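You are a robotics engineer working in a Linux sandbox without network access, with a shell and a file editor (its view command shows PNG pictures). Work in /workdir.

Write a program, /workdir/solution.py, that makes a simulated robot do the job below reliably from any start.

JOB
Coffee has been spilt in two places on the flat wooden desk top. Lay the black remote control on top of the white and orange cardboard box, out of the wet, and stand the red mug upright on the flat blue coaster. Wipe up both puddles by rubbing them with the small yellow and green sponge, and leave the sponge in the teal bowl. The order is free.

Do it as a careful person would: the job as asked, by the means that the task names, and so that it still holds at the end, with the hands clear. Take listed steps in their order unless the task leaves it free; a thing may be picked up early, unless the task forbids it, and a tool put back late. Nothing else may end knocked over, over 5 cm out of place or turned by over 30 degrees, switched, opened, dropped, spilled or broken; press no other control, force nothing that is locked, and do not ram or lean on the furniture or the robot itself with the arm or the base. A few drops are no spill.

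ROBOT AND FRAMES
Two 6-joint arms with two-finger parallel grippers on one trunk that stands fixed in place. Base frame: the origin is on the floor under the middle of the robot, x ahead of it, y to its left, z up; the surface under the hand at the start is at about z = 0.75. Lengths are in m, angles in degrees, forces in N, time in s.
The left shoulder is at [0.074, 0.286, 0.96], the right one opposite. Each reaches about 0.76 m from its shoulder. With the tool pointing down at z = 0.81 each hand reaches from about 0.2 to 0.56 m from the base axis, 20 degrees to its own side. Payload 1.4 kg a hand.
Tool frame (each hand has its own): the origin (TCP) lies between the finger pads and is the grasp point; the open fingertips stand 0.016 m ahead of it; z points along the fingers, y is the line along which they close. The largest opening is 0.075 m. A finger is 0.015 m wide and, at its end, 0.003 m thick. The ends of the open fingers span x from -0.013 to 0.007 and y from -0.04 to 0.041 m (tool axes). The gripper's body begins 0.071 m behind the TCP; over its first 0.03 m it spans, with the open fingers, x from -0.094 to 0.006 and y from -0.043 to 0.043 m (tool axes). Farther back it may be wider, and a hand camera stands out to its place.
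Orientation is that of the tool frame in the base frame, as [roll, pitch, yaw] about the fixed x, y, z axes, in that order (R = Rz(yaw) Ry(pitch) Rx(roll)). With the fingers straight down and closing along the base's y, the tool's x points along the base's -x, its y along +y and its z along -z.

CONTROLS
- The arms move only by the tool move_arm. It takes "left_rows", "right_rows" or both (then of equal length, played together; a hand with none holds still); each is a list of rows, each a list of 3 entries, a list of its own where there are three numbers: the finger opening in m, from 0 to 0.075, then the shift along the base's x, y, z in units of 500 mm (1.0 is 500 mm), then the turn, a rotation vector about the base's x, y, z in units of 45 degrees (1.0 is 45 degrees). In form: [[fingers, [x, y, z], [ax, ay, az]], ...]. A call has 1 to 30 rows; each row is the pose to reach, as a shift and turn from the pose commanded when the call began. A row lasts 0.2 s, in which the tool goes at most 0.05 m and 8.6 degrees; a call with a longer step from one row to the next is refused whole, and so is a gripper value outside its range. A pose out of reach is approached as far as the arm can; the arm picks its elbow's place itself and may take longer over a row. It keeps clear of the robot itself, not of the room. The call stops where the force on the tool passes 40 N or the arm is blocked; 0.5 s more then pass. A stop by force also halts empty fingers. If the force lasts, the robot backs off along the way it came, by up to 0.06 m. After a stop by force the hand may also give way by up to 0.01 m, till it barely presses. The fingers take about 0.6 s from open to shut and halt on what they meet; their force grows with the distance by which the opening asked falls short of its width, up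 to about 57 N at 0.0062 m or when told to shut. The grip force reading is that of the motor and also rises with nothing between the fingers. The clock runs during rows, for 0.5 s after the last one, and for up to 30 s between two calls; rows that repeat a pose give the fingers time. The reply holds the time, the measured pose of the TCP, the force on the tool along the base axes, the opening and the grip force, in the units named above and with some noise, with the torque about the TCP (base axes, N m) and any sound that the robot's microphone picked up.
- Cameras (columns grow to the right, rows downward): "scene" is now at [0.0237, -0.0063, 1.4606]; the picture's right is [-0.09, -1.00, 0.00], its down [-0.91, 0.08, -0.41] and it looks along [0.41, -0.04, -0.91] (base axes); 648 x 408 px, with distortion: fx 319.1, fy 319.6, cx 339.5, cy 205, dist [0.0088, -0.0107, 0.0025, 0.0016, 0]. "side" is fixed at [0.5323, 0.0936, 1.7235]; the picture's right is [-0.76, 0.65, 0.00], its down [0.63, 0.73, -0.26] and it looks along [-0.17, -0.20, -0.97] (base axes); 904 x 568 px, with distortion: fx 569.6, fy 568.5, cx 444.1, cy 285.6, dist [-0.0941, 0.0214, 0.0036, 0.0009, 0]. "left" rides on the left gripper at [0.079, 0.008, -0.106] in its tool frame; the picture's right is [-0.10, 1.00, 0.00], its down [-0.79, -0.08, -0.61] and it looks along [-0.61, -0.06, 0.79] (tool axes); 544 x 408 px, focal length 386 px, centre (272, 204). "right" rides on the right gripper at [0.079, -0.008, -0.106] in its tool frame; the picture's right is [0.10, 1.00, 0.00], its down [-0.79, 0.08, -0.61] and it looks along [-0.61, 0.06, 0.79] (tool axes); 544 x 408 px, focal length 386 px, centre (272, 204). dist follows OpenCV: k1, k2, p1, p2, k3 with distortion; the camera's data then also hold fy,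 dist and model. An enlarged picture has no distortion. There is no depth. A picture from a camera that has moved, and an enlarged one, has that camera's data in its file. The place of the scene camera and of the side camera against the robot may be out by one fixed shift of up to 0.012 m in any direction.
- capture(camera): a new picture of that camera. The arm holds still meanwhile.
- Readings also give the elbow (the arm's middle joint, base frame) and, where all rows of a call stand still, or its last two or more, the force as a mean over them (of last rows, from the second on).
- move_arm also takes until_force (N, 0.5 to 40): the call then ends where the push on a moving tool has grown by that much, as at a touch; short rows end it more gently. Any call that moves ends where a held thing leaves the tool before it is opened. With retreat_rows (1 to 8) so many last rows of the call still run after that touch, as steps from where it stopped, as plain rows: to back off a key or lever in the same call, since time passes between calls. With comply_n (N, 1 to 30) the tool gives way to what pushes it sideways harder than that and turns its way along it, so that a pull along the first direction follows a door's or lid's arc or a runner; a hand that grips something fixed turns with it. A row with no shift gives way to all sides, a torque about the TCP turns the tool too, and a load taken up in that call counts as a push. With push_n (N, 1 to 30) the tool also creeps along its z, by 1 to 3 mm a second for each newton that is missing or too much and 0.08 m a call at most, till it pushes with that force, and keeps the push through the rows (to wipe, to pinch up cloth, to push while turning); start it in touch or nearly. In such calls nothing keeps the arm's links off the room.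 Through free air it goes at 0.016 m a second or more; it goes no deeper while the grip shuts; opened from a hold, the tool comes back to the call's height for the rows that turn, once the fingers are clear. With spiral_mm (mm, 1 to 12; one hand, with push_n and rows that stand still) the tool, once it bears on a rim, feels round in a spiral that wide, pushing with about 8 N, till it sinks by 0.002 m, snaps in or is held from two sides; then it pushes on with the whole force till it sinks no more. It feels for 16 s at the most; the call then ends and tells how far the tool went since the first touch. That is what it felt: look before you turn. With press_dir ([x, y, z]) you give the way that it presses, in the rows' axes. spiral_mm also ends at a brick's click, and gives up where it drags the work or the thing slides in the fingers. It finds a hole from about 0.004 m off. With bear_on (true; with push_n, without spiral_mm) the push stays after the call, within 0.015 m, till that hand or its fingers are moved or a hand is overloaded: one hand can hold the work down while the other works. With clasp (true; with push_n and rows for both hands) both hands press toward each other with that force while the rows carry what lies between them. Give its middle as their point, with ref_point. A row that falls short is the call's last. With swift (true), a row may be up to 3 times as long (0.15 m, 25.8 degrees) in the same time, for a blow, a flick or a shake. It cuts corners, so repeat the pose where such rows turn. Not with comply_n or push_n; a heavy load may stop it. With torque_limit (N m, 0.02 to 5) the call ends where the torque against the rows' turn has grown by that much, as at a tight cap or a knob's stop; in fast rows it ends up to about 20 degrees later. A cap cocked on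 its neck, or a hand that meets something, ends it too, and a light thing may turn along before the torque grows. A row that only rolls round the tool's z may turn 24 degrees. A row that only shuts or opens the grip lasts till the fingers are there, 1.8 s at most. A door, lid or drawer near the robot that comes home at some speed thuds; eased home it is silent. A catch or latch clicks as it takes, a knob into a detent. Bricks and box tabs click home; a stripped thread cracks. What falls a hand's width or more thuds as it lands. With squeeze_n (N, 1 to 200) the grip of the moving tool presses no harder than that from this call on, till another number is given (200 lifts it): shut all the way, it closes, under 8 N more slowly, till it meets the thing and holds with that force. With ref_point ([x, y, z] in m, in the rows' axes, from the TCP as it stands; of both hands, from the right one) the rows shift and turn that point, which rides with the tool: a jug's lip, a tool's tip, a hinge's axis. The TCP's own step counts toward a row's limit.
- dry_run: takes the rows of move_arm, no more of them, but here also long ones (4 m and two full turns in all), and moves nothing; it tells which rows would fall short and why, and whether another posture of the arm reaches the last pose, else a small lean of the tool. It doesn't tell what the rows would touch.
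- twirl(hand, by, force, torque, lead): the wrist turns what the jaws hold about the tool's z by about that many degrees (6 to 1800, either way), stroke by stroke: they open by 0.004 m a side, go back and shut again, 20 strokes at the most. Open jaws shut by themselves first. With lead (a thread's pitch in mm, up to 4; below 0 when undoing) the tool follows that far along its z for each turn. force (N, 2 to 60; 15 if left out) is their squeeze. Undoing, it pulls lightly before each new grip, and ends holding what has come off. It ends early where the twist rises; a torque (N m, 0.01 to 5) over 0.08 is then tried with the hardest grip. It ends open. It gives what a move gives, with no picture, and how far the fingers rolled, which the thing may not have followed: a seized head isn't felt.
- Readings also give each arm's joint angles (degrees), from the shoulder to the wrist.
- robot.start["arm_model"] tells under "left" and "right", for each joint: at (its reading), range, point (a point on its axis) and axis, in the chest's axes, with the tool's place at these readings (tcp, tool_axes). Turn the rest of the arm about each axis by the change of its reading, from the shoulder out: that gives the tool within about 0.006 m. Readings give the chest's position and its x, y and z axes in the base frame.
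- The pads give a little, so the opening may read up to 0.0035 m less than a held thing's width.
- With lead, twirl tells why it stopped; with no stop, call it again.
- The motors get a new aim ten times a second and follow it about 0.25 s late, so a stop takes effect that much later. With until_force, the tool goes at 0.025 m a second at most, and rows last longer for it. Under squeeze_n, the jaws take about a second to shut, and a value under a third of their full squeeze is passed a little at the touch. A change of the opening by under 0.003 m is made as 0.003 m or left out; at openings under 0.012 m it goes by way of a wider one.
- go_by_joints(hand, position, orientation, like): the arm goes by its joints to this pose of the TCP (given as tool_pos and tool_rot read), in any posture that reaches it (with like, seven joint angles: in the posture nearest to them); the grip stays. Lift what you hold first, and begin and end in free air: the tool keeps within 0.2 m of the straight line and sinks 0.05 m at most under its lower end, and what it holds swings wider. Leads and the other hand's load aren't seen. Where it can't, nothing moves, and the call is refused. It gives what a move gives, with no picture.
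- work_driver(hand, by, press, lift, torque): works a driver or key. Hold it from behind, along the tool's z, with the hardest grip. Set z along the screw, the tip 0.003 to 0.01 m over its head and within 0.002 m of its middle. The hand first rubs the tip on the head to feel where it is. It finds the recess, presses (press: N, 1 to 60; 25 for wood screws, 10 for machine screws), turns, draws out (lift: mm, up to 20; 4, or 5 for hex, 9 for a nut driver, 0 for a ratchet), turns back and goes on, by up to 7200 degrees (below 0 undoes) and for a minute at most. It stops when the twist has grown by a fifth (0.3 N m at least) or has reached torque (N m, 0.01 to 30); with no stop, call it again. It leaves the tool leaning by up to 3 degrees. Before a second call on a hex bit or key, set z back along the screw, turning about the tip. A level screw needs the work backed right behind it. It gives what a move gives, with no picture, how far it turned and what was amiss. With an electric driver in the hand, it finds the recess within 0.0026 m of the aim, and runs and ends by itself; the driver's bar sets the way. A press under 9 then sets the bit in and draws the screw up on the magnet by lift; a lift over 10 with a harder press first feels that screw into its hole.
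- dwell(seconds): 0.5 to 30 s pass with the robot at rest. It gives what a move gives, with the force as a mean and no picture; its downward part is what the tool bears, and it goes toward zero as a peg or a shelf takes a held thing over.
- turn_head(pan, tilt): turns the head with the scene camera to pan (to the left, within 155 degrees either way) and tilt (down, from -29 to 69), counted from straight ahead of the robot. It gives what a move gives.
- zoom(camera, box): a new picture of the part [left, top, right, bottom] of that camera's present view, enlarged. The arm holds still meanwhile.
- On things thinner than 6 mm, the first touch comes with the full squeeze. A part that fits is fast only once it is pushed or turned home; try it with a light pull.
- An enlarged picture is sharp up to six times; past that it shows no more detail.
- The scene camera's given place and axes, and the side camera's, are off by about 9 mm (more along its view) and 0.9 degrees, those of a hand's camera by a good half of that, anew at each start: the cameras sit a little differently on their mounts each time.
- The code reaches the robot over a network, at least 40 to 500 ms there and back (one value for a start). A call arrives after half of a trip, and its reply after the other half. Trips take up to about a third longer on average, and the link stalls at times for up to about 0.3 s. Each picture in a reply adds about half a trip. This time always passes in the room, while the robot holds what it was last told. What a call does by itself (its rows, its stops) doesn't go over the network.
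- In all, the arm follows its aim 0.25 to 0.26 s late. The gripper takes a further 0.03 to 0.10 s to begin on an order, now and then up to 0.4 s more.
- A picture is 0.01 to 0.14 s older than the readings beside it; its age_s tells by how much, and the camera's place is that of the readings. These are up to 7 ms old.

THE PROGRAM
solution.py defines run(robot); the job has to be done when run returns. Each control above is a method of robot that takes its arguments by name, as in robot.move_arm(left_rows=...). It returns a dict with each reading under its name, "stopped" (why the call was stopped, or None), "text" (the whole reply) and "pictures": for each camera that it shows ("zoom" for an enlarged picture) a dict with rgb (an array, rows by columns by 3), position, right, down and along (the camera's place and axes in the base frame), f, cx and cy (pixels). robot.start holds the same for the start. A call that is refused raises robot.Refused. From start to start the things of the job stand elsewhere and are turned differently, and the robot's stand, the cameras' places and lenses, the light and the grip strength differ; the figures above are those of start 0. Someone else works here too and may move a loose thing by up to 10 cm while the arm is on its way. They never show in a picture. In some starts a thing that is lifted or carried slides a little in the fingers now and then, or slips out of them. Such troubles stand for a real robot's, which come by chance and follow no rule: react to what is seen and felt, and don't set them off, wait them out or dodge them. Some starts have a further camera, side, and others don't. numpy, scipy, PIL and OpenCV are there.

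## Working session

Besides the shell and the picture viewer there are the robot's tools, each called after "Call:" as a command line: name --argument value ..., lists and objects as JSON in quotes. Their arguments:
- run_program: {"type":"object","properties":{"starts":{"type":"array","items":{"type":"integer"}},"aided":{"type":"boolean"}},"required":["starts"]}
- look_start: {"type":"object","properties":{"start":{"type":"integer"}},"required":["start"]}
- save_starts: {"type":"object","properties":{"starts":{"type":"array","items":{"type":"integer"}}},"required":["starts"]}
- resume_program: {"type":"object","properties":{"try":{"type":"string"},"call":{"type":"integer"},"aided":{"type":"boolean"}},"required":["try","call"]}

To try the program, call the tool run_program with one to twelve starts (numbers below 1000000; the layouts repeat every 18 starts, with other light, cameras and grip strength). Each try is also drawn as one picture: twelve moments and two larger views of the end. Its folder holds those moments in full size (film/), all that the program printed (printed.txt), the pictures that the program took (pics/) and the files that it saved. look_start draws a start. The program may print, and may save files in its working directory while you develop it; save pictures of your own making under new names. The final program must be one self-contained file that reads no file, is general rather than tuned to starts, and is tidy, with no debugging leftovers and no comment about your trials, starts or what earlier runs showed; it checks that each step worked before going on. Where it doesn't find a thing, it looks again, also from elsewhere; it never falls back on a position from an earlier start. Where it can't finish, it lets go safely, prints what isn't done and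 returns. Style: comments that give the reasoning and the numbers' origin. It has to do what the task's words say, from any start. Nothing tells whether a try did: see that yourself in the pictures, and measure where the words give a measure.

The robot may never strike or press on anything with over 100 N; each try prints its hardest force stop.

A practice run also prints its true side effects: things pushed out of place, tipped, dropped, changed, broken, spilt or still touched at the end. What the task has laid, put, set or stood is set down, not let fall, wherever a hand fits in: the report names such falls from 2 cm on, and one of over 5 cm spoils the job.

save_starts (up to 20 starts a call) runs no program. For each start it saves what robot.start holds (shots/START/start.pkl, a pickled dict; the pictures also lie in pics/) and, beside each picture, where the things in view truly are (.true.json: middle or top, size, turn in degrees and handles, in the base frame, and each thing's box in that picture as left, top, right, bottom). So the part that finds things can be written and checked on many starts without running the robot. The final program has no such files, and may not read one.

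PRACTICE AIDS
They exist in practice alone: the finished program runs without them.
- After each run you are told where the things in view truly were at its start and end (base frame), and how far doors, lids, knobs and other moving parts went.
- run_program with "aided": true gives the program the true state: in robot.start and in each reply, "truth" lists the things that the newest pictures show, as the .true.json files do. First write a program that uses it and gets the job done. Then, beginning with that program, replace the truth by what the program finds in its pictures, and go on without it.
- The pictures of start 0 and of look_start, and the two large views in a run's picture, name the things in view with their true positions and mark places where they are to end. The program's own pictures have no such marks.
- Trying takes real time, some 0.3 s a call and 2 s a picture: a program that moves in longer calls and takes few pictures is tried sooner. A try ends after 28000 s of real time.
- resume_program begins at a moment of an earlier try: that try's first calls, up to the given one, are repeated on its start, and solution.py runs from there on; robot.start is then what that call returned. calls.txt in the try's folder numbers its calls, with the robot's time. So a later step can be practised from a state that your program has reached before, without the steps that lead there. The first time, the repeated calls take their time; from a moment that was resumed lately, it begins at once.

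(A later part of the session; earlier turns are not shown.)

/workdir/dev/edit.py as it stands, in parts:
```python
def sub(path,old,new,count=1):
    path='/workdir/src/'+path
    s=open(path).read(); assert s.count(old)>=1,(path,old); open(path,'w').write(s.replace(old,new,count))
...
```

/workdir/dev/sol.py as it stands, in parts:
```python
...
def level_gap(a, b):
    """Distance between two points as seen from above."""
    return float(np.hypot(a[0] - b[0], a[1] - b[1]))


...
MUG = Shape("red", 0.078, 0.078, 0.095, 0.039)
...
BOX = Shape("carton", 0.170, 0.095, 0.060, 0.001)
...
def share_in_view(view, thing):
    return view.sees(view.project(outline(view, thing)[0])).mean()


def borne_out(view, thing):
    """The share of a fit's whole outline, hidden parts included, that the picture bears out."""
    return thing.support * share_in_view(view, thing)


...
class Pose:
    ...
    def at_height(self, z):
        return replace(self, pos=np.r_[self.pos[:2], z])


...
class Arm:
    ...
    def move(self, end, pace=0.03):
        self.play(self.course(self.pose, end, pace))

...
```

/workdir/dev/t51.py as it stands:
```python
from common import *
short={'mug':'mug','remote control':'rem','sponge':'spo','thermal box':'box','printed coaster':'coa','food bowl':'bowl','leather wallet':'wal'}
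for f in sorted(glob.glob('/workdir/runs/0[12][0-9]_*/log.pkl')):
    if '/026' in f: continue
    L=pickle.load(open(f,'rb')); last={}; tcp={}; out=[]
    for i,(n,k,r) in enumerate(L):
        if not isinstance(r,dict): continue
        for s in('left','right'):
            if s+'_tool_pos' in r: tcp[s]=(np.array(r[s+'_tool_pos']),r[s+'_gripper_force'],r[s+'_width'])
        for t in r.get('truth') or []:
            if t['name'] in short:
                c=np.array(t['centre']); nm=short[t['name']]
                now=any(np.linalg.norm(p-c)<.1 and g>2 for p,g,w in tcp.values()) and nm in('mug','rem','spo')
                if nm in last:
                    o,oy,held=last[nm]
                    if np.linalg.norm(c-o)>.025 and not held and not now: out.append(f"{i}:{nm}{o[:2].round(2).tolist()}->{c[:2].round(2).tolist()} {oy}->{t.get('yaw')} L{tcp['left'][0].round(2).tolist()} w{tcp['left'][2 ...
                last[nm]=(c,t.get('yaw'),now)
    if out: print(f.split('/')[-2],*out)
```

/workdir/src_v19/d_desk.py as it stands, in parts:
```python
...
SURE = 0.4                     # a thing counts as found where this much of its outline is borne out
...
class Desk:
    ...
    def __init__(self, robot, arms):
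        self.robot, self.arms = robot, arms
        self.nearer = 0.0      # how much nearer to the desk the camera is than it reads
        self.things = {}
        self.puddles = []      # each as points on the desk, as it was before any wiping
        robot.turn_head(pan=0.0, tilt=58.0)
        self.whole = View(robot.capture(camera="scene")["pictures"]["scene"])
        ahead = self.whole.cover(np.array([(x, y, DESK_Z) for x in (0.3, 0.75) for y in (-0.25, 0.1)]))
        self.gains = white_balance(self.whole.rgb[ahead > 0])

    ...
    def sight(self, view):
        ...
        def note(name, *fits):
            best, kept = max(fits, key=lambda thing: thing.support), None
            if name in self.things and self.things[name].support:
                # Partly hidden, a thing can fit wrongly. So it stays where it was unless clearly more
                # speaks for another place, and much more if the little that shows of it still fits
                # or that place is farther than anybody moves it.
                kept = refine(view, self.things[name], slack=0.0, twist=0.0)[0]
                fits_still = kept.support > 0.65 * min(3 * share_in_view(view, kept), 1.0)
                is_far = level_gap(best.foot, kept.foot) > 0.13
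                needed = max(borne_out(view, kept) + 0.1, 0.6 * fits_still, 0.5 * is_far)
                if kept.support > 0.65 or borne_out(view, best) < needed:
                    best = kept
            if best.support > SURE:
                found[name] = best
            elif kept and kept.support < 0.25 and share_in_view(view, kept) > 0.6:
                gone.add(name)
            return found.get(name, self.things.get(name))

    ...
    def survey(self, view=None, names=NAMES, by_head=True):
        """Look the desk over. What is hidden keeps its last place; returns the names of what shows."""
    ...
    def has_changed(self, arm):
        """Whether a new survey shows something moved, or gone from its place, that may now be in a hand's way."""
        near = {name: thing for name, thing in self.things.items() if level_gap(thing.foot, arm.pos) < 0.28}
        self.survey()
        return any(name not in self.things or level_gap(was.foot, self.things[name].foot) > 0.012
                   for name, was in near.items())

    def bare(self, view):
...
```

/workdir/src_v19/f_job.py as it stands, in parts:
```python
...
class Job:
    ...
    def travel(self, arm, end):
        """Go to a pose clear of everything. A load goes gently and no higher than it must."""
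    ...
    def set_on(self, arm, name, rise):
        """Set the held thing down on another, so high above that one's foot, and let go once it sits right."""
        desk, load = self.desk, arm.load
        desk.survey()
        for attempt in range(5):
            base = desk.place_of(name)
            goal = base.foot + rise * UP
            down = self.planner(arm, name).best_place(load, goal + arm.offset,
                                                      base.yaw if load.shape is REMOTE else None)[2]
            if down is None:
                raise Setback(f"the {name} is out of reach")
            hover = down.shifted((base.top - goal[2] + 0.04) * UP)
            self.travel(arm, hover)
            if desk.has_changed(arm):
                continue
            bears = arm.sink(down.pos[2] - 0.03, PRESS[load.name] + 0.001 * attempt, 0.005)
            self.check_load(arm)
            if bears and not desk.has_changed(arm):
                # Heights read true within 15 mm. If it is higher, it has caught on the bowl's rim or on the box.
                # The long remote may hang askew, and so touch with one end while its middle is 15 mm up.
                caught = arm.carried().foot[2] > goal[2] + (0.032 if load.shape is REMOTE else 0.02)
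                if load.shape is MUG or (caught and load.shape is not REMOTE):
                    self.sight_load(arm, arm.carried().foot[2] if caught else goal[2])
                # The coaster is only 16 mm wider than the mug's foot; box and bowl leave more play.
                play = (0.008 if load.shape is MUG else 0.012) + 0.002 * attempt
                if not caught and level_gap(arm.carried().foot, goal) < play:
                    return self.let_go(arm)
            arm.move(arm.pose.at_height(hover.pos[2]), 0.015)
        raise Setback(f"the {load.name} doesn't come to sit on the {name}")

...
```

```bash
cd /workdir/dev; python3 - <<'E'
from edit import *
sub('d_desk.py','''        self.puddles = []      # each as points on the desk, as it was before any wiping
''','''        self.puddles = []      # each as points on the desk, as it was before any wiping
        self.alarms = 0        # how often something seemed to have been moved
''')
sub('d_desk.py','''            best, kept = max(fits, key=lambda thing: thing.support), None
''','''            best, is_empty = max(fits, key=lambda thing: thing.support), False
''')
sub('d_desk.py','''                fits_still = kept.support > 0.65 * min(3 * share_in_view(view, kept), 1.0)
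                is_far = level_gap(best.foot, kept.foot) > 0.13
                needed = max(borne_out(view, kept) + 0.1, 0.6 * fits_still, 0.5 * is_far)
                if kept.support > 0.65 or borne_out(view, best) < needed:
                    best = kept
            if best.support > SURE:
                found[name] = best
            elif kept and kept.support < 0.25 and share_in_view(view, kept) > 0.6:
                gone.add(name)
''','''                share = share_in_view(view, kept)
                fitting = kept.support / np.clip(3 * share, 0.01, 1.0)     # counted on what shows, however little
                is_far = level_gap(best.foot, kept.foot) > 0.13
                needed = max(borne_out(view, kept) + 0.1, 0.6 * (fitting > 0.65), 0.5 * is_far)
                if kept.support > 0.65 or borne_out(view, best) < needed:
                    best = kept
                # A glimpse of an empty place will do for what is tall enough to be knocked, but not
                # over and over: from one pose, a false alarm would come back at each try.
                is_wary = kept.shape in (BOX, MUG) and self.alarms < 2
                is_empty = fitting < 0.25 and share > (0.2 if is_wary else 0.6)
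            if best.support > SURE:
                found[name] = best
            elif is_empty:
                gone.add(name)
''')
sub('d_desk.py','''        return any(name not in self.things or level_gap(was.foot, self.things[name].foot) > 0.012
                   for name, was in near.items())
''','''        changed = any(name not in self.things or level_gap(was.foot, self.things[name].foot) > 0.012
                      for name, was in near.items())
        self.alarms += changed
        return changed
''')
sub('f_job.py','''        desk.survey()
        for attempt in range(5):
''','''        is_hidden = name not in desk.survey()
        for attempt in range(5):
''')
sub('f_job.py','''            self.travel(arm, hover)
''','''            if is_hidden:      # behind the arm it may have been moved nearer, so rise above it at once
                arm.move(arm.pose.at_height(hover.pos[2]), 0.015)
            self.travel(arm, hover)
''')
E
cp z_dev.py z_dev.bak; cat >> z_dev.py <<'E'
_refine=refine
def refine(view,guess,*a,**k):
    out=_refine(view,guess,*a,**k)
    if k.get('slack')==0.0 and guess.shape in (BOX,MUG) and out[0].support<.6: print('kept',guess.shape.looks,round(share_in_view(view,out[0]),2),round(out[0].support,2))
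    return out
E
bash mk.sh; cp z_dev.bak z_dev.py
```

```text
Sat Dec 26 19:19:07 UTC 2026
```

Call:
resume_program --try "029_start611" --call 67 --aided true

```text
start 611: the program ran to its end; ended at 256 s after 152 calls; force stops 0; side effects: none; picture: runs/047_start611/film.png
truly, at the start (base frame, m): remote control middle [0.49, -0.05, 0.76], turned -90.0 degrees; thermal box middle [0.441, 0.185, 0.783], turned -148.0 degrees; mug middle [0.349, 0.027, 0.8], turned -90.0 degrees; printed coaster middle [0.65, 0.048, 0.76], turned -103.0 degrees; sponge middle [0.344, -0.279, 0.766]; food bowl middle [0.493, -0.31, 0.771], turned 98.0 degrees; remote control dimmer key middle [0.485, -0.059, 0.771], slid to -0.0 (shut 0.0, open 0.002); remote control brighter key middle [0.51, -0.041, 0.771], slid to -0.0 (shut 0.0, open 0.002); remote control input key middle [0.535, -0.059, 0.771], slid to -0.0 (shut 0.0, open 0.002); remote control power key middle [0.558, -0.041, 0.771], slid to -0.0 (shut 0.0, open 0.002); black keyboard mute key middle [0.45, 0.322, 0.774], slid to -0.0 (shut 0.0, open 0.004); black keyboard number pad enter key middle [0.469, 0.322, 0.774], slid to -0.0 (shut 0.0, open 0.004); black keyboard number pad dot key middle [0.45, 0.341, 0.774], slid to -0.0 (shut 0.0, open 0.004); black keyboard calc key middle [0.488, 0.323, 0.774], slid to -0.0 (shut 0.0, open 0.004); black keyboard number pad three key middle [0.469, 0.341, 0.774], slid to -0.0 (shut 0.0, open 0.004); black keyboard number pad zero key middle [0.449, 0.36, 0.774], slid to -0.0 (shut 0.0, open 0.004)
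truly, at the end (base frame, m): remote control middle [0.514, 0.13, 0.823], turned -57.0 degrees; thermal box middle [0.512, 0.129, 0.783], turned -146.0 degrees; mug middle [0.665, 0.041, 0.814], turned -20.0 degrees; printed coaster middle [0.65, 0.048, 0.76], turned -103.0 degrees; sponge middle [0.494, -0.309, 0.773]; food bowl middle [0.494, -0.31, 0.771], turned 98.0 degrees; gamepad right stick middle [0.352, 0.448, 0.799], turned to -0.0 degrees (shut -20.0, open 20.0); gamepad left stick middle [0.343, 0.491, 0.799], turned to -0.0 degrees (shut -20.0, open 20.0); gamepad two key middle [0.375, 0.424, 0.79], slid to -0.0 (shut 0.0, open 0.002); gamepad pause key middle [0.374, 0.475, 0.791], slid to -0.0 (shut 0.0, open 0.002); gamepad one key middle [0.38, 0.439, 0.79], slid to -0.0 (shut 0.0, open 0.002); gamepad middle [0.341, 0.469, 0.773], turned -78.0 degrees; gamepad cross key middle [0.36, 0.518, 0.791], slid to -0.0 (shut 0.0, open 0.002); black keyboard right ctrl key middle [0.447, 0.436, 0.774], slid to -0.0 (shut 0.0, open 0.004); black keyboard fn key middle [0.447, 0.455, 0.774], slid to -0.0 (shut 0.0, open 0.004); black keyboard left key middle [0.448, 0.417, 0.774], slid to -0.0 (shut 0.0, open 0.004)
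truly, parts that move: remote control dimmer key slides from 0 (shut) to 2 (open) mm: -0 at the start, -0 to -0 on the way, -0 at the end; remote control brighter key slides from 0 (shut) to 2 (open) mm: -0 at the start, -0 to -0 on the way, -0 at the end; remote control input key slides from 0 (shut) to 2 (open) mm: -0 at the start, -0 to -0 on the way, -0 at the end; remote control power key slides from 0 (shut) to 2 (open) mm: -0 at the start, -0 to -0 on the way, -0 at the end; black keyboard mute key slides from 0 (shut) to 4 (open) mm: -0 at the start, -0 to -0 on the way, -0 at the end; black keyboard number pad enter key slides from 0 (shut) to 4 (open) mm: -0 at the start, -0 to -0 on the way, -0 at the end; black keyboard number pad dot key slides from 0 (shut) to 4 (open) mm: -0 at the start, -0 to -0 on the way, -0 at the end; black keyboard calc key slides from 0 (shut) to 4 (open) mm: -0 at the start, -0 to -0 on the way, -0 at the end
kept carton 0.0 0.0
kept red 0.18 0.35
kept carton 0.02 0.0
kept red 0.09 0.1
kept carton 0.56 0.01
kept carton 0.52 0.44
kept carton 0.41 0.49
kept carton 1.0 0.46
kept carton 0.92 0.48
  STOP 154.2 stopped in row 4 (right hand): the held thing left the tool; the comma
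  STOP 177.5 stopped in row 4 (right hand): the held thing left the tool; the comma
All is done.
```

```bash
cd /workdir; cat runs/047_start611/printed.txt | tail -20; cd dev; python3 chg.py 047_start611 | cut -c1-400
```

```text
kept carton 0.0 0.0
kept red 0.18 0.35
kept carton 0.02 0.0
kept red 0.09 0.1
kept carton 0.56 0.01
kept carton 0.52 0.44
kept carton 0.41 0.49
kept carton 1.0 0.46
kept carton 0.92 0.48
  STOP 154.2 stopped in row 4 (right hand): the held thing left the tool; the comma
  STOP 177.5 stopped in row 4 (right hand): the held thing left the tool; the comma
All is done.
047_start611 26 [('box', array([0.43 , 0.186, 0.753]), (array([0.501, 0.13 , 0.753]), 1.02), array([0.512, 0.129, 0.753]))]
```

View /workdir/runs/047_start611/film.png

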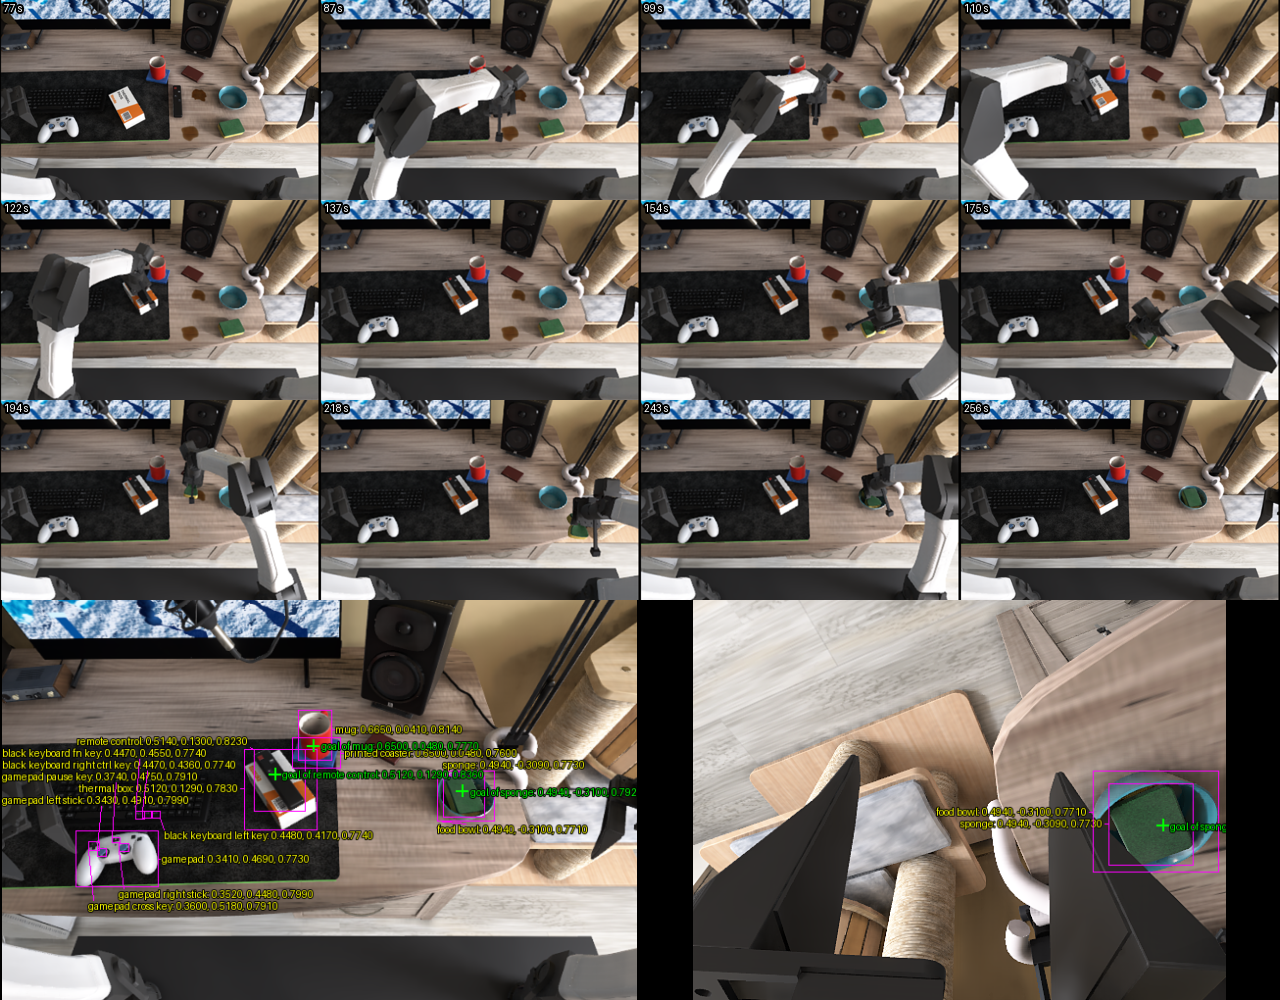

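```bash
cd /workdir/dev; python3 t51.py | cut -c1-260
```

```text
013_start19 12:mug[0.31, 0.16]->[0.32, 0.22] -5.0->-11.0 L[0.3, 0.15, 0.89] w0.050
013_start23 43:box[0.51, 0.24]->[0.45, 0.21] -90.0->-93.0 L[0.4, 0.05, 0.86] w0.066
013_start29 46:box[0.38, 0.24]->[0.33, 0.15] -153.0->-153.0 L[0.49, 0.0, 0.86] w0.066
014_start29 12:mug[0.4, 0.08]->[0.43, 0.12] 156.0->160.0 L[0.37, 0.06, 0.92] w0.050
015_start29 69:box[0.38, 0.24]->[0.34, 0.17] -153.0->-154.0 L[0.46, -0.0, 0.88] w0.066
015_start52 12:mug[0.47, 0.14]->[0.41, 0.14] 3.0->3.0 L[0.43, 0.07, 0.91] w0.050
019_start212 11:mug[0.32, 0.14]->[0.32, 0.2] 77.0->78.0 L[0.27, 0.18, 0.92] w0.050
024_start305 20:box[0.44, 0.18]->[0.48, 0.15] -148.0->-151.0 L[0.33, 0.07, 0.86] w0.050
024_start310 11:mug[0.45, 0.04]->[0.4, 0.07] 170.0->169.0 L[0.4, -0.02, 0.9] w0.050
024_start313 11:mug[0.33, 0.13]->[0.29, 0.18] 87.0->91.0 L[0.28, 0.07, 0.92] w0.050
025_start396 154:mug[0.36, -0.02]->[0.4, -0.02] -2.0->1.0 L[0.47, 0.08, 0.88] w0.042 222:mug[0.38, -0.02]->[0.46, 0.0] -38.0->10.0 L[0.24, 0.43, 1.0] w0.074
025_start417 14:mug[0.35, 0.25]->[0.37, 0.32] -56.0->-41.0 L[0.37, 0.28, 0.88] w0.050
028_start525 11:mug[0.35, 0.25]->[0.36, 0.16] -56.0->-57.0 L[0.36, 0.03, 0.88] w0.066
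028_start528 11:mug[0.34, 0.18]->[0.36, 0.16] 140.0->140.0 L[0.38, -0.05, 0.87] w0.066
028_start529 11:mug[0.33, 0.13]->[0.3, 0.17] 87.0->85.0 L[0.34, -0.02, 0.88] w0.066
028_start535 11:mug[0.4, 0.08]->[0.4, 0.16] -90.0->-88.0 L[0.41, 0.0, 0.87] w0.066
028_start536 11:mug[0.32, 0.14]->[0.32, 0.07] 77.0->84.0 L[0.35, -0.06, 0.88] w0.066
```

```bash
cd /workdir; cp src_v19/d_desk.py src/d_desk.py; diff -r src src_v19; bash dev/build.sh; cp dev/sol.py solution.py; python3 -m py_compile solution.py; rm -rf src_v20; cp -r src src_v20; cp dev/sol.py dev/final_v20.py
```

```text
diff -r src/f_job.py src_v19/f_job.py
140c140
<         is_hidden = name not in desk.survey()
---
>         desk.survey()
149,150d148
<             if is_hidden:      # behind the arm it may have been moved nearer, so rise above it at once
<                 arm.move(arm.pose.at_height(hover.pos[2]), 0.015)
```

Call:
run_program --starts '[612,613,614,615,616,617,618,619,620,621,622,623]'

```text
start 612: the program ran to its end; ended at 303 s after 195 calls; force stops 0; side effects: none; picture: runs/048_start612/film.png
truly, at the start (base frame, m): remote control middle [0.49, -0.05, 0.76], turned -90.0 degrees; thermal box middle [0.48, 0.12, 0.783], turned -90.0 degrees; mug middle [0.349, 0.097, 0.8], turned -83.0 degrees; printed coaster middle [0.625, 0.105, 0.76], turned 37.0 degrees; sponge middle [0.354, -0.278, 0.766]; food bowl middle [0.508, -0.328, 0.771], turned -167.0 degrees; remote control dimmer key middle [0.485, -0.059, 0.771], slid to -0.0 (shut 0.0, open 0.002); remote control brighter key middle [0.51, -0.041, 0.771], slid to -0.0 (shut 0.0, open 0.002); black keyboard mute key middle [0.45, 0.322, 0.774], slid to -0.0 (shut 0.0, open 0.004); black keyboard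 number pad enter key middle [0.469, 0.322, 0.774], slid to -0.0 (shut 0.0, open 0.004); remote control input key middle [0.535, -0.059, 0.771], slid to -0.0 (shut 0.0, open 0.002); black keyboard number pad dot key middle [0.45, 0.341, 0.774], slid to -0.0 (shut 0.0, open 0.004); black keyboard calc key middle [0.488, 0.323, 0.774], slid to -0.0 (shut 0.0, open 0.004); black keyboard number pad three key middle [0.469, 0.341, 0.774], slid to -0.0 (shut 0.0, open 0.004); remote control power key middle [0.558, -0.041, 0.771], slid to -0.0 (shut 0.0, open 0.002); black keyboard number pad zero key middle [0.449, 0.36, 0.774], slid to -0.0 (shut 0.0, open 0.004)
truly, at the end (base frame, m): remote control middle [0.479, 0.132, 0.823], turned -167.0 degrees; thermal box middle [0.48, 0.12, 0.783], turned -90.0 degrees; mug middle [0.622, 0.086, 0.814], turned -96.0 degrees; printed coaster middle [0.625, 0.105, 0.76], turned 37.0 degrees; sponge middle [0.508, -0.326, 0.776]; food bowl middle [0.508, -0.328, 0.771], turned -167.0 degrees; gamepad right stick middle [0.352, 0.448, 0.799], turned to -0.0 degrees (shut -20.0, open 20.0); gamepad left stick middle [0.343, 0.491, 0.799], turned to -0.0 degrees (shut -20.0, open 20.0); gamepad two key middle [0.375, 0.424, 0.79], slid to -0.0 (shut 0.0, open 0.002); gamepad pause key middle [0.374, 0.475, 0.791], slid to -0.0 (shut 0.0, open 0.002); gamepad one key middle [0.38, 0.439, 0.79], slid to -0.0 (shut 0.0, open 0.002); gamepad middle [0.341, 0.469, 0.773], turned -78.0 degrees; gamepad cross key middle [0.36, 0.518, 0.791], slid to -0.0 (shut 0.0, open 0.002); black keyboard right ctrl key middle [0.447, 0.436, 0.774], slid to -0.0 (shut 0.0, open 0.004); black keyboard fn key middle [0.447, 0.455, 0.774], slid to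 -0.0 (shut 0.0, open 0.004); black keyboard left key middle [0.448, 0.417, 0.774], slid to -0.0 (shut 0.0, open 0.004)
truly, parts that move: remote control dimmer key slides from 0 (shut) to 2 (open) mm: -0 at the start, -0 to -0 on the way, -0 at the end; remote control brighter key slides from 0 (shut) to 2 (open) mm: -0 at the start, -0 to -0 on the way, -0 at the end; black keyboard mute key slides from 0 (shut) to 4 (open) mm: -0 at the start, -0 to -0 on the way, -0 at the end; black keyboard number pad enter key slides from 0 (shut) to 4 (open) mm: -0 at the start, -0 to -0 on the way, -0 at the end; remote control input key slides from 0 (shut) to 2 (open) mm: -0 at the start, -0 to -0 on the way, -0 at the end; black keyboard number pad dot key slides from 0 (shut) to 4 (open) mm: -0 at the start, -0 to -0 on the way, -0 at the end; black keyboard calc key slides from 0 (shut) to 4 (open) mm: -0 at the start, -0 to -0 on the way, -0 at the end; black keyboard number pad three key slides from 0 (shut) to 4 (open) mm: -0 at the start, -0 to -0 on the way, -0 at the end
While laying the remote on the box: something has been moved.
All is done.

start 613: the program ran to its end; ended at 232 s after 185 calls; force stops 0; side effects: none; picture: runs/048_start613/film.png
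truly, at the start (base frame, m): remote control middle [0.44, -0.015, 0.76], turned -88.0 degrees; thermal box middle [0.459, 0.183, 0.783], turned -71.0 degrees; mug middle [0.312, 0.164, 0.8], turned -5.0 degrees; printed coaster middle [0.606, 0.127, 0.76], turned -2.0 degrees; sponge middle [0.287, -0.198, 0.766]; food bowl middle [0.503, -0.259, 0.771], turned -8.0 degrees; remote control dimmer key middle [0.435, -0.024, 0.771], slid to -0.0 (shut 0.0, open 0.002); remote control brighter key middle [0.46, -0.005, 0.771], slid to -0.0 (shut 0.0, open 0.002); remote control input key middle [0.485, -0.022, 0.771], slid to -0.0 (shut 0.0, open 0.002); remote control power key middle [0.508, -0.003, 0.771], slid to -0.0 (shut 0.0, open 0.002); black keyboard mute key middle [0.4, 0.372, 0.774], slid to -0.0 (shut 0.0, open 0.004); lower boom arm middle [0.6, -0.406, 1.029], turned to -0.0 degrees (shut -25.0, open 20.0); black keyboard number pad enter key middle [0.419, 0.372, 0.774], slid to -0.0 (shut 0.0, open 0.004); leather wallet middle [0.613, -0.087, 0.757]; black keyboard number pad dot key middle [0.4, 0.391, 0.774], slid to -0.0 (shut 0.0, open 0.004); black keyboard calc key middle [0.438, 0.373, 0.774], slid to -0.0 (shut 0.0, open 0.004)
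truly, at the end (base frame, m): remote control middle [0.458, 0.193, 0.823], turned -161.0 degrees; thermal box middle [0.459, 0.183, 0.783], turned -71.0 degrees; mug middle [0.603, 0.152, 0.814], turned 95.0 degrees; printed coaster middle [0.606, 0.127, 0.76], turned -2.0 degrees; sponge middle [0.503, -0.257, 0.778]; food bowl middle [0.503, -0.259, 0.771], turned -8.0 degrees; gamepad right stick middle [0.302, 0.498, 0.799], turned to -0.0 degrees (shut -20.0, open 20.0); gamepad left stick middle [0.293, 0.541, 0.799], turned to -0.0 degrees (shut -20.0, open 20.0); gamepad middle [0.291, 0.519, 0.773], turned -78.0 degrees; gamepad cross key middle [0.31, 0.568, 0.791], slid to -0.0 (shut 0.0, open 0.002); black keyboard right key middle [0.399, 0.429, 0.774], slid to -0.0 (shut 0.0, open 0.004); black keyboard down key middle [0.398, 0.448, 0.774], slid to -0.0 (shut 0.0, open 0.004); black keyboard number pad zero key middle [0.399, 0.41, 0.774], slid to -0.0 (shut 0.0, open 0.004); black keyboard left key middle [0.398, 0.467, 0.774], slid to -0.0 (shut 0.0, open 0.004); black keyboard number pad dot key middle [0.4, 0.391, 0.774], slid to -0.0 (shut 0.0, open 0.004); black keyboard right ctrl key middle [0.397, 0.486, 0.774], slid to -0.0 (shut 0.0, open 0.004)
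truly, parts that move: remote control dimmer key slides from 0 (shut) to 2 (open) mm: -0 at the start, -0 to -0 on the way, -0 at the end; remote control brighter key slides from 0 (shut) to 2 (open) mm: -0 at the start, -0 to -0 on the way, -0 at the end; remote control input key slides from 0 (shut) to 2 (open) mm: -0 at the start, -0 to -0 on the way, -0 at the end; remote control power key slides from 0 (shut) to 2 (open) mm: -0 at the start, -0 to -0 on the way, -0 at the end; black keyboard mute key slides from 0 (shut) to 4 (open) mm: -0 at the start, -0 to -0 on the way, -0 at the end; lower boom arm turns from -25 (shut) to 20 (open) degrees: -0 at the start, -0 to -0 on the way, -0 at the end; black keyboard number pad enter key slides from 0 (shut) to 4 (open) mm: -0 at the start, -0 to -0 on the way, -0 at the end; black keyboard number pad dot key slides from 0 (shut) to 4 (open) mm: -0 at the start, -0 to -0 on the way, -0 at the end
All is done.

start 614: the program ran to its end; ended at 250 s after 194 calls; force stops 0; side effects: none; picture: runs/048_start614/film.png
truly, at the start (base frame, m): remote control middle [0.49, 0.0, 0.76], turned -90.0 degrees; thermal box middle [0.472, 0.179, 0.783], turned -83.0 degrees; mug middle [0.334, 0.122, 0.8], turned -166.0 degrees; printed coaster middle [0.624, 0.186, 0.76], turned -41.0 degrees; sponge middle [0.318, -0.17, 0.766]; food bowl middle [0.461, -0.339, 0.771], turned -92.0 degrees; remote control dimmer key middle [0.485, -0.009, 0.771], slid to -0.0 (shut 0.0, open 0.002); remote control brighter key middle [0.51, 0.009, 0.771], slid to -0.0 (shut 0.0, open 0.002); remote control input key middle [0.535, -0.009, 0.771], slid to -0.0 (shut 0.0, open 0.002); remote control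 power key middle [0.558, 0.009, 0.771], slid to -0.0 (shut 0.0, open 0.002); black keyboard mute key middle [0.45, 0.372, 0.774], slid to -0.0 (shut 0.0, open 0.004); black keyboard number pad enter key middle [0.469, 0.372, 0.774], slid to -0.0 (shut 0.0, open 0.004); black keyboard number pad dot key middle [0.45, 0.391, 0.774], slid to -0.0 (shut 0.0, open 0.004); black keyboard calc key middle [0.488, 0.373, 0.774], slid to -0.0 (shut 0.0, open 0.004); black keyboard number pad three key middle [0.469, 0.391, 0.774], slid to -0.0 (shut 0.0, open 0.004); black keyboard plus key middle [0.507, 0.373, 0.774], slid to -0.0 (shut 0.0, open 0.004)
truly, at the end (base frame, m): remote control middle [0.47, 0.184, 0.823], turned -172.0 degrees; thermal box middle [0.472, 0.179, 0.783], turned -83.0 degrees; mug middle [0.6, 0.192, 0.814], turned -140.0 degrees; printed coaster middle [0.624, 0.186, 0.76], turned -41.0 degrees; sponge middle [0.462, -0.338, 0.775]; food bowl middle [0.461, -0.339, 0.771], turned -92.0 degrees; gamepad right stick middle [0.352, 0.498, 0.799], turned to -0.0 degrees (shut -20.0, open 20.0); gamepad left stick middle [0.343, 0.541, 0.799], turned to -0.0 degrees (shut -20.0, open 20.0); gamepad two key middle [0.375, 0.474, 0.79], slid to -0.0 (shut 0.0, open 0.002); gamepad one key middle [0.38, 0.489, 0.79], slid to -0.0 (shut 0.0, open 0.002); gamepad pause key middle [0.374, 0.525, 0.791], slid to -0.0 (shut 0.0, open 0.002); gamepad middle [0.341, 0.519, 0.773], turned -78.0 degrees; gamepad cross key middle [0.36, 0.568, 0.791], slid to -0.0 (shut 0.0, open 0.002); black keyboard down key middle [0.448, 0.448, 0.774], slid to -0.0 (shut 0.0, open 0.004); black keyboard right key middle [0.449, 0.429, 0.774], slid to -0.0 (shut 0.0,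 open 0.004); black keyboard left key middle [0.448, 0.467, 0.774], slid to -0.0 (shut 0.0, open 0.004)
truly, parts that move: remote control dimmer key slides from 0 (shut) to 2 (open) mm: -0 at the start, -0 to -0 on the way, -0 at the end; remote control brighter key slides from 0 (shut) to 2 (open) mm: -0 at the start, -0 to -0 on the way, -0 at the end; remote control input key slides from 0 (shut) to 2 (open) mm: -0 at the start, -0 to -0 on the way, -0 at the end; remote control power key slides from 0 (shut) to 2 (open) mm: -0 at the start, -0 to -0 on the way, -0 at the end; black keyboard mute key slides from 0 (shut) to 4 (open) mm: -0 at the start, -0 to -0 on the way, -0 at the end; black keyboard number pad enter key slides from 0 (shut) to 4 (open) mm: -0 at the start, -0 to -0 on the way, -0 at the end; black keyboard number pad dot key slides from 0 (shut) to 4 (open) mm: -0 at the start, -0 to -0 on the way, -0 at the end; black keyboard calc key slides from 0 (shut) to 4 (open) mm: -0 at the start, -0 to -0 on the way, -0 at the end
All is done.

start 615: the program ran to its end; ended at 313 s after 244 calls; force stops 0; side effects: none; picture: runs/048_start615/film.png
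truly, at the start (base frame, m): remote control middle [0.49, 0.05, 0.76], turned -90.0 degrees; thermal box middle [0.482, 0.183, 0.783], turned 86.0 degrees; mug middle [0.352, 0.247, 0.8], turned -56.0 degrees; printed coaster middle [0.61, 0.15, 0.76], turned -176.0 degrees; sponge middle [0.361, -0.19, 0.766]; food bowl middle [0.505, -0.214, 0.771], turned 7.0 degrees; remote control dimmer key middle [0.485, 0.041, 0.771], slid to -0.0 (shut 0.0, open 0.002); remote control brighter key middle [0.51, 0.059, 0.771], slid to -0.0 (shut 0.0, open 0.002); black keyboard mute key middle [0.45, 0.422, 0.774], slid to -0.0 (shut 0.0, open 0.004); remote control input key middle [0.535, 0.041, 0.771], slid to -0.0 (shut 0.0, open 0.002); black keyboard number pad enter key middle [0.469, 0.422, 0.774], slid to -0.0 (shut 0.0, open 0.004); remote control power key middle [0.558, 0.059, 0.771], slid to -0.0 (shut 0.0, open 0.002); black keyboard number pad dot key middle [0.449, 0.441, 0.774], slid to -0.0 (shut 0.0, open 0.004); black keyboard calc key middle [0.488, 0.423, 0.774], slid to -0.0 (shut 0.0, open 0.004); black keyboard number pad three key middle [0.468, 0.441, 0.774], slid to -0.0 (shut 0.0, open 0.004); black keyboard plus key middle [0.507, 0.423, 0.774], slid to -0.0 (shut 0.0, open 0.004)
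truly, at the end (base frame, m): remote control middle [0.48, 0.186, 0.823], turned -10.0 degrees; thermal box middle [0.482, 0.184, 0.783], turned 86.0 degrees; mug middle [0.622, 0.161, 0.814], turned 38.0 degrees; printed coaster middle [0.61, 0.15, 0.76], turned -176.0 degrees; sponge middle [0.505, -0.214, 0.775]; food bowl middle [0.505, -0.214, 0.771], turned 7.0 degrees; gamepad right stick middle [0.352, 0.548, 0.799], turned to -0.0 degrees (shut -20.0, open 20.0); gamepad two key middle [0.375, 0.524, 0.79], slid to -0.0 (shut 0.0, open 0.002); gamepad one key middle [0.38, 0.54, 0.79], slid to -0.0 (shut 0.0, open 0.002); gamepad left stick middle [0.343, 0.591, 0.799], turned to -0.0 degrees (shut -20.0, open 20.0); gamepad pause key middle [0.373, 0.575, 0.791], slid to -0.0 (shut 0.0, open 0.002); gamepad middle [0.341, 0.569, 0.773], turned -78.0 degrees; gamepad cross key middle [0.36, 0.618, 0.791], slid to -0.0 (shut 0.0, open 0.002); black keyboard number pad dot key middle [0.45, 0.441, 0.774], slid to -0.0 (shut 0.0, open 0.004); black keyboard number pad zero key middle [0.449, 0.46, 0.774], slid to -0.0 (shut 0.0, open 0.004); black keyboard mute key middle [0.45, 0.422, 0.774], slid to -0.0 (shut 0.0, open 0.004)
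truly, parts that move: remote control dimmer key slides from 0 (shut) to 2 (open) mm: -0 at the start, -0 to -0 on the way, -0 at the end; remote control brighter key slides from 0 (shut) to 2 (open) mm: -0 at the start, -0 to -0 on the way, -0 at the end; black keyboard mute key slides from 0 (shut) to 4 (open) mm: -0 at the start, -0 to -0 on the way, -0 at the end; remote control input key slides from 0 (shut) to 2 (open) mm: -0 at the start, -0 to -0 on the way, -0 at the end; black keyboard number pad enter key slides from 0 (shut) to 4 (open) mm: -0 at the start, -0 to -0 on the way, -0 at the end; remote control power key slides from 0 (shut) to 2 (open) mm: -0 at the start, -0 to -0 on the way, -0 at the end; black keyboard number pad dot key slides from 0 (shut) to 4 (open) mm: -0 at the start, -0 to -0 on the way, -0 at the end; black keyboard calc key slides from 0 (shut) to 4 (open) mm: -0 at the start, -0 to -0 on the way, -0 at the end
While laying the remote on the box: the left hand has met something on its way down.
All is done.

start 616: the program ran to its end; ended at 230 s after 190 calls; force stops 0; side effects: none; picture: runs/048_start616/film.png
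truly, at the start (base frame, m): remote control middle [0.494, -0.061, 0.76], turned -83.0 degrees; thermal box middle [0.413, 0.202, 0.783], turned -159.0 degrees; mug middle [0.452, 0.04, 0.8], turned 170.0 degrees; printed coaster middle [0.614, 0.077, 0.76], turned -5.0 degrees; sponge middle [0.351, -0.214, 0.766]; food bowl middle [0.445, -0.358, 0.771], turned -81.0 degrees; remote control dimmer key middle [0.49, -0.071, 0.771], slid to -0.0 (shut 0.0, open 0.002); remote control brighter key middle [0.513, -0.05, 0.771], slid to -0.0 (shut 0.0, open 0.002); remote control input key middle [0.54, -0.065, 0.771], slid to -0.0 (shut 0.0, open 0.002); remote control power key middle [0.561, -0.044, 0.771], slid to -0.0 (shut 0.0, open 0.002); black keyboard mute key middle [0.45, 0.322, 0.774], slid to -0.0 (shut 0.0, open 0.004); black keyboard number pad enter key middle [0.469, 0.322, 0.774], slid to -0.0 (shut 0.0, open 0.004); black keyboard number pad dot key middle [0.45, 0.341, 0.774], slid to -0.0 (shut 0.0, open 0.004); black keyboard calc key middle [0.488, 0.323, 0.774], slid to -0.0 (shut 0.0, open 0.004); black keyboard number pad three key middle [0.469, 0.341, 0.774], slid to -0.0 (shut 0.0, open 0.004); black keyboard number pad zero key middle [0.449, 0.36, 0.774], slid to -0.0 (shut 0.0, open 0.004)
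truly, at the end (base frame, m): remote control middle [0.409, 0.203, 0.823], turned -68.0 degrees; thermal box middle [0.413, 0.202, 0.783], turned -159.0 degrees; mug middle [0.599, 0.092, 0.814], turned 143.0 degrees; printed coaster middle [0.614, 0.077, 0.76], turned -5.0 degrees; sponge middle [0.445, -0.356, 0.775]; food bowl middle [0.445, -0.358, 0.771], turned -81.0 degrees; gamepad right stick middle [0.352, 0.448, 0.799], turned to -0.0 degrees (shut -20.0, open 20.0); gamepad left stick middle [0.343, 0.491, 0.799], turned to -0.0 degrees (shut -20.0, open 20.0); gamepad two key middle [0.375, 0.424, 0.79], slid to -0.0 (shut 0.0, open 0.002); gamepad pause key middle [0.374, 0.475, 0.791], slid to -0.0 (shut 0.0, open 0.002); gamepad one key middle [0.38, 0.439, 0.79], slid to -0.0 (shut 0.0, open 0.002); gamepad cross key middle [0.36, 0.518, 0.791], slid to -0.0 (shut 0.0, open 0.002); gamepad middle [0.341, 0.469, 0.773], turned -78.0 degrees; black keyboard right ctrl key middle [0.447, 0.436, 0.774], slid to -0.0 (shut 0.0, open 0.004); black keyboard fn key middle [0.447, 0.455, 0.774], slid to -0.0 (shut 0.0, open 0.004); black keyboard left key middle [0.448, 0.417, 0.774], slid to -0.0 (shut 0.0, open 0.004)
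truly, parts that move: remote control dimmer key slides from 0 (shut) to 2 (open) mm: -0 at the start, -0 to -0 on the way, -0 at the end; remote control brighter key slides from 0 (shut) to 2 (open) mm: -0 at the start, -0 to -0 on the way, -0 at the end; remote control input key slides from 0 (shut) to 2 (open) mm: -0 at the start, -0 to -0 on the way, -0 at the end; remote control power key slides from 0 (shut) to 2 (open) mm: -0 at the start, -0 to -0 on the way, -0 at the end; black keyboard mute key slides from 0 (shut) to 4 (open) mm: -0 at the start, -0 to -0 on the way, -0 at the end; black keyboard number pad enter key slides from 0 (shut) to 4 (open) mm: -0 at the start, -0 to -0 on the way, -0 at the end; black keyboard number pad dot key slides from 0 (shut) to 4 (open) mm: -0 at the start, -0 to -0 on the way, -0 at the end; black keyboard calc key slides from 0 (shut) to 4 (open) mm: -0 at the start, -0 to -0 on the way, -0 at the end
All is done.

start 617: the program ran to its end; ended at 251 s after 192 calls; force stops 0; side effects: none; picture: runs/048_start617/film.png
truly, at the start (base frame, m): remote control middle [0.49, 0.05, 0.76], turned -90.0 degrees; thermal box middle [0.506, 0.245, 0.783], turned -90.0 degrees; mug middle [0.341, 0.231, 0.8], turned -110.0 degrees; printed coaster middle [0.625, 0.157, 0.76], turned 104.0 degrees; sponge middle [0.364, -0.126, 0.766]; food bowl middle [0.44, -0.261, 0.771], turned -175.0 degrees; remote control dimmer key middle [0.485, 0.041, 0.771], slid to -0.0 (shut 0.0, open 0.002); remote control brighter key middle [0.51, 0.059, 0.771], slid to -0.0 (shut 0.0, open 0.002); remote control input key middle [0.535, 0.041, 0.771], slid to -0.0 (shut 0.0, open 0.002); remote control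 power key middle [0.558, 0.059, 0.771], slid to -0.0 (shut 0.0, open 0.002); lower boom arm middle [0.65, -0.356, 1.029], turned to -0.0 degrees (shut -25.0, open 20.0); leather wallet middle [0.663, -0.037, 0.757]; upper boom arm middle [0.648, -0.068, 1.251], turned to -0.0 degrees (shut -20.0, open 45.0); black keyboard mute key middle [0.45, 0.422, 0.774], slid to -0.0 (shut 0.0, open 0.004)
truly, at the end (base frame, m): remote control middle [0.511, 0.228, 0.823], turned -8.0 degrees; thermal box middle [0.506, 0.245, 0.783], turned -90.0 degrees; mug middle [0.621, 0.153, 0.814], turned -103.0 degrees; printed coaster middle [0.625, 0.157, 0.76], turned 104.0 degrees; sponge middle [0.441, -0.261, 0.775]; food bowl middle [0.44, -0.261, 0.771], turned -175.0 degrees; gamepad right stick middle [0.352, 0.548, 0.799], turned to -0.0 degrees (shut -20.0, open 20.0); gamepad two key middle [0.375, 0.524, 0.79], slid to -0.0 (shut 0.0, open 0.002); gamepad right stick ball middle [0.352, 0.548, 0.787], turned to 0.0 degrees (shut -20.0, open 20.0); gamepad one key middle [0.38, 0.539, 0.79], slid to -0.0 (shut 0.0, open 0.002); gamepad left stick middle [0.343, 0.591, 0.799], turned to -0.0 degrees (shut -20.0, open 20.0); gamepad left stick ball middle [0.343, 0.591, 0.787], turned to 0.0 degrees (shut -20.0, open 20.0); gamepad pause key middle [0.374, 0.575, 0.791], slid to -0.0 (shut 0.0, open 0.002); gamepad middle [0.341, 0.569, 0.773], turned -78.0 degrees; black keyboard mute key middle [0.45, 0.422, 0.774], slid to -0.0 (shut 0.0, open 0.004); black keyboard number pad dot key middle [0.45, 0.441, 0.774], slid to -0.0 (shut 0.0, open 0.004)
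truly, parts that move: remote control dimmer key slides from 0 (shut) to 2 (open) mm: -0 at the start, -0 to -0 on the way, -0 at the end; remote control brighter key slides from 0 (shut) to 2 (open) mm: -0 at the start, -0 to -0 on the way, -0 at the end; remote control input key slides from 0 (shut) to 2 (open) mm: -0 at the start, -0 to -0 on the way, -0 at the end; remote control power key slides from 0 (shut) to 2 (open) mm: -0 at the start, -0 to -0 on the way, -0 at the end; lower boom arm turns from -25 (shut) to 20 (open) degrees: -0 at the start, -0 to -0 on the way, -0 at the end; upper boom arm turns from -20 (shut) to 45 (open) degrees: -0 at the start, -0 to -0 on the way, -0 at the end; black keyboard mute key slides from 0 (shut) to 4 (open) mm: -0 at the start, -0 to -0 on the way, -0 at the end; gamepad right stick turns from -20 (shut) to 20 (open) degrees: 0 at the start, 0 to 0 on the way, -0 at the end
While laying the remote on the box: something has been moved.
All is done.

start 618: the program ran to its end; ended at 266 s after 186 calls; force stops 0; side effects: none; picture: runs/048_start618/film.png
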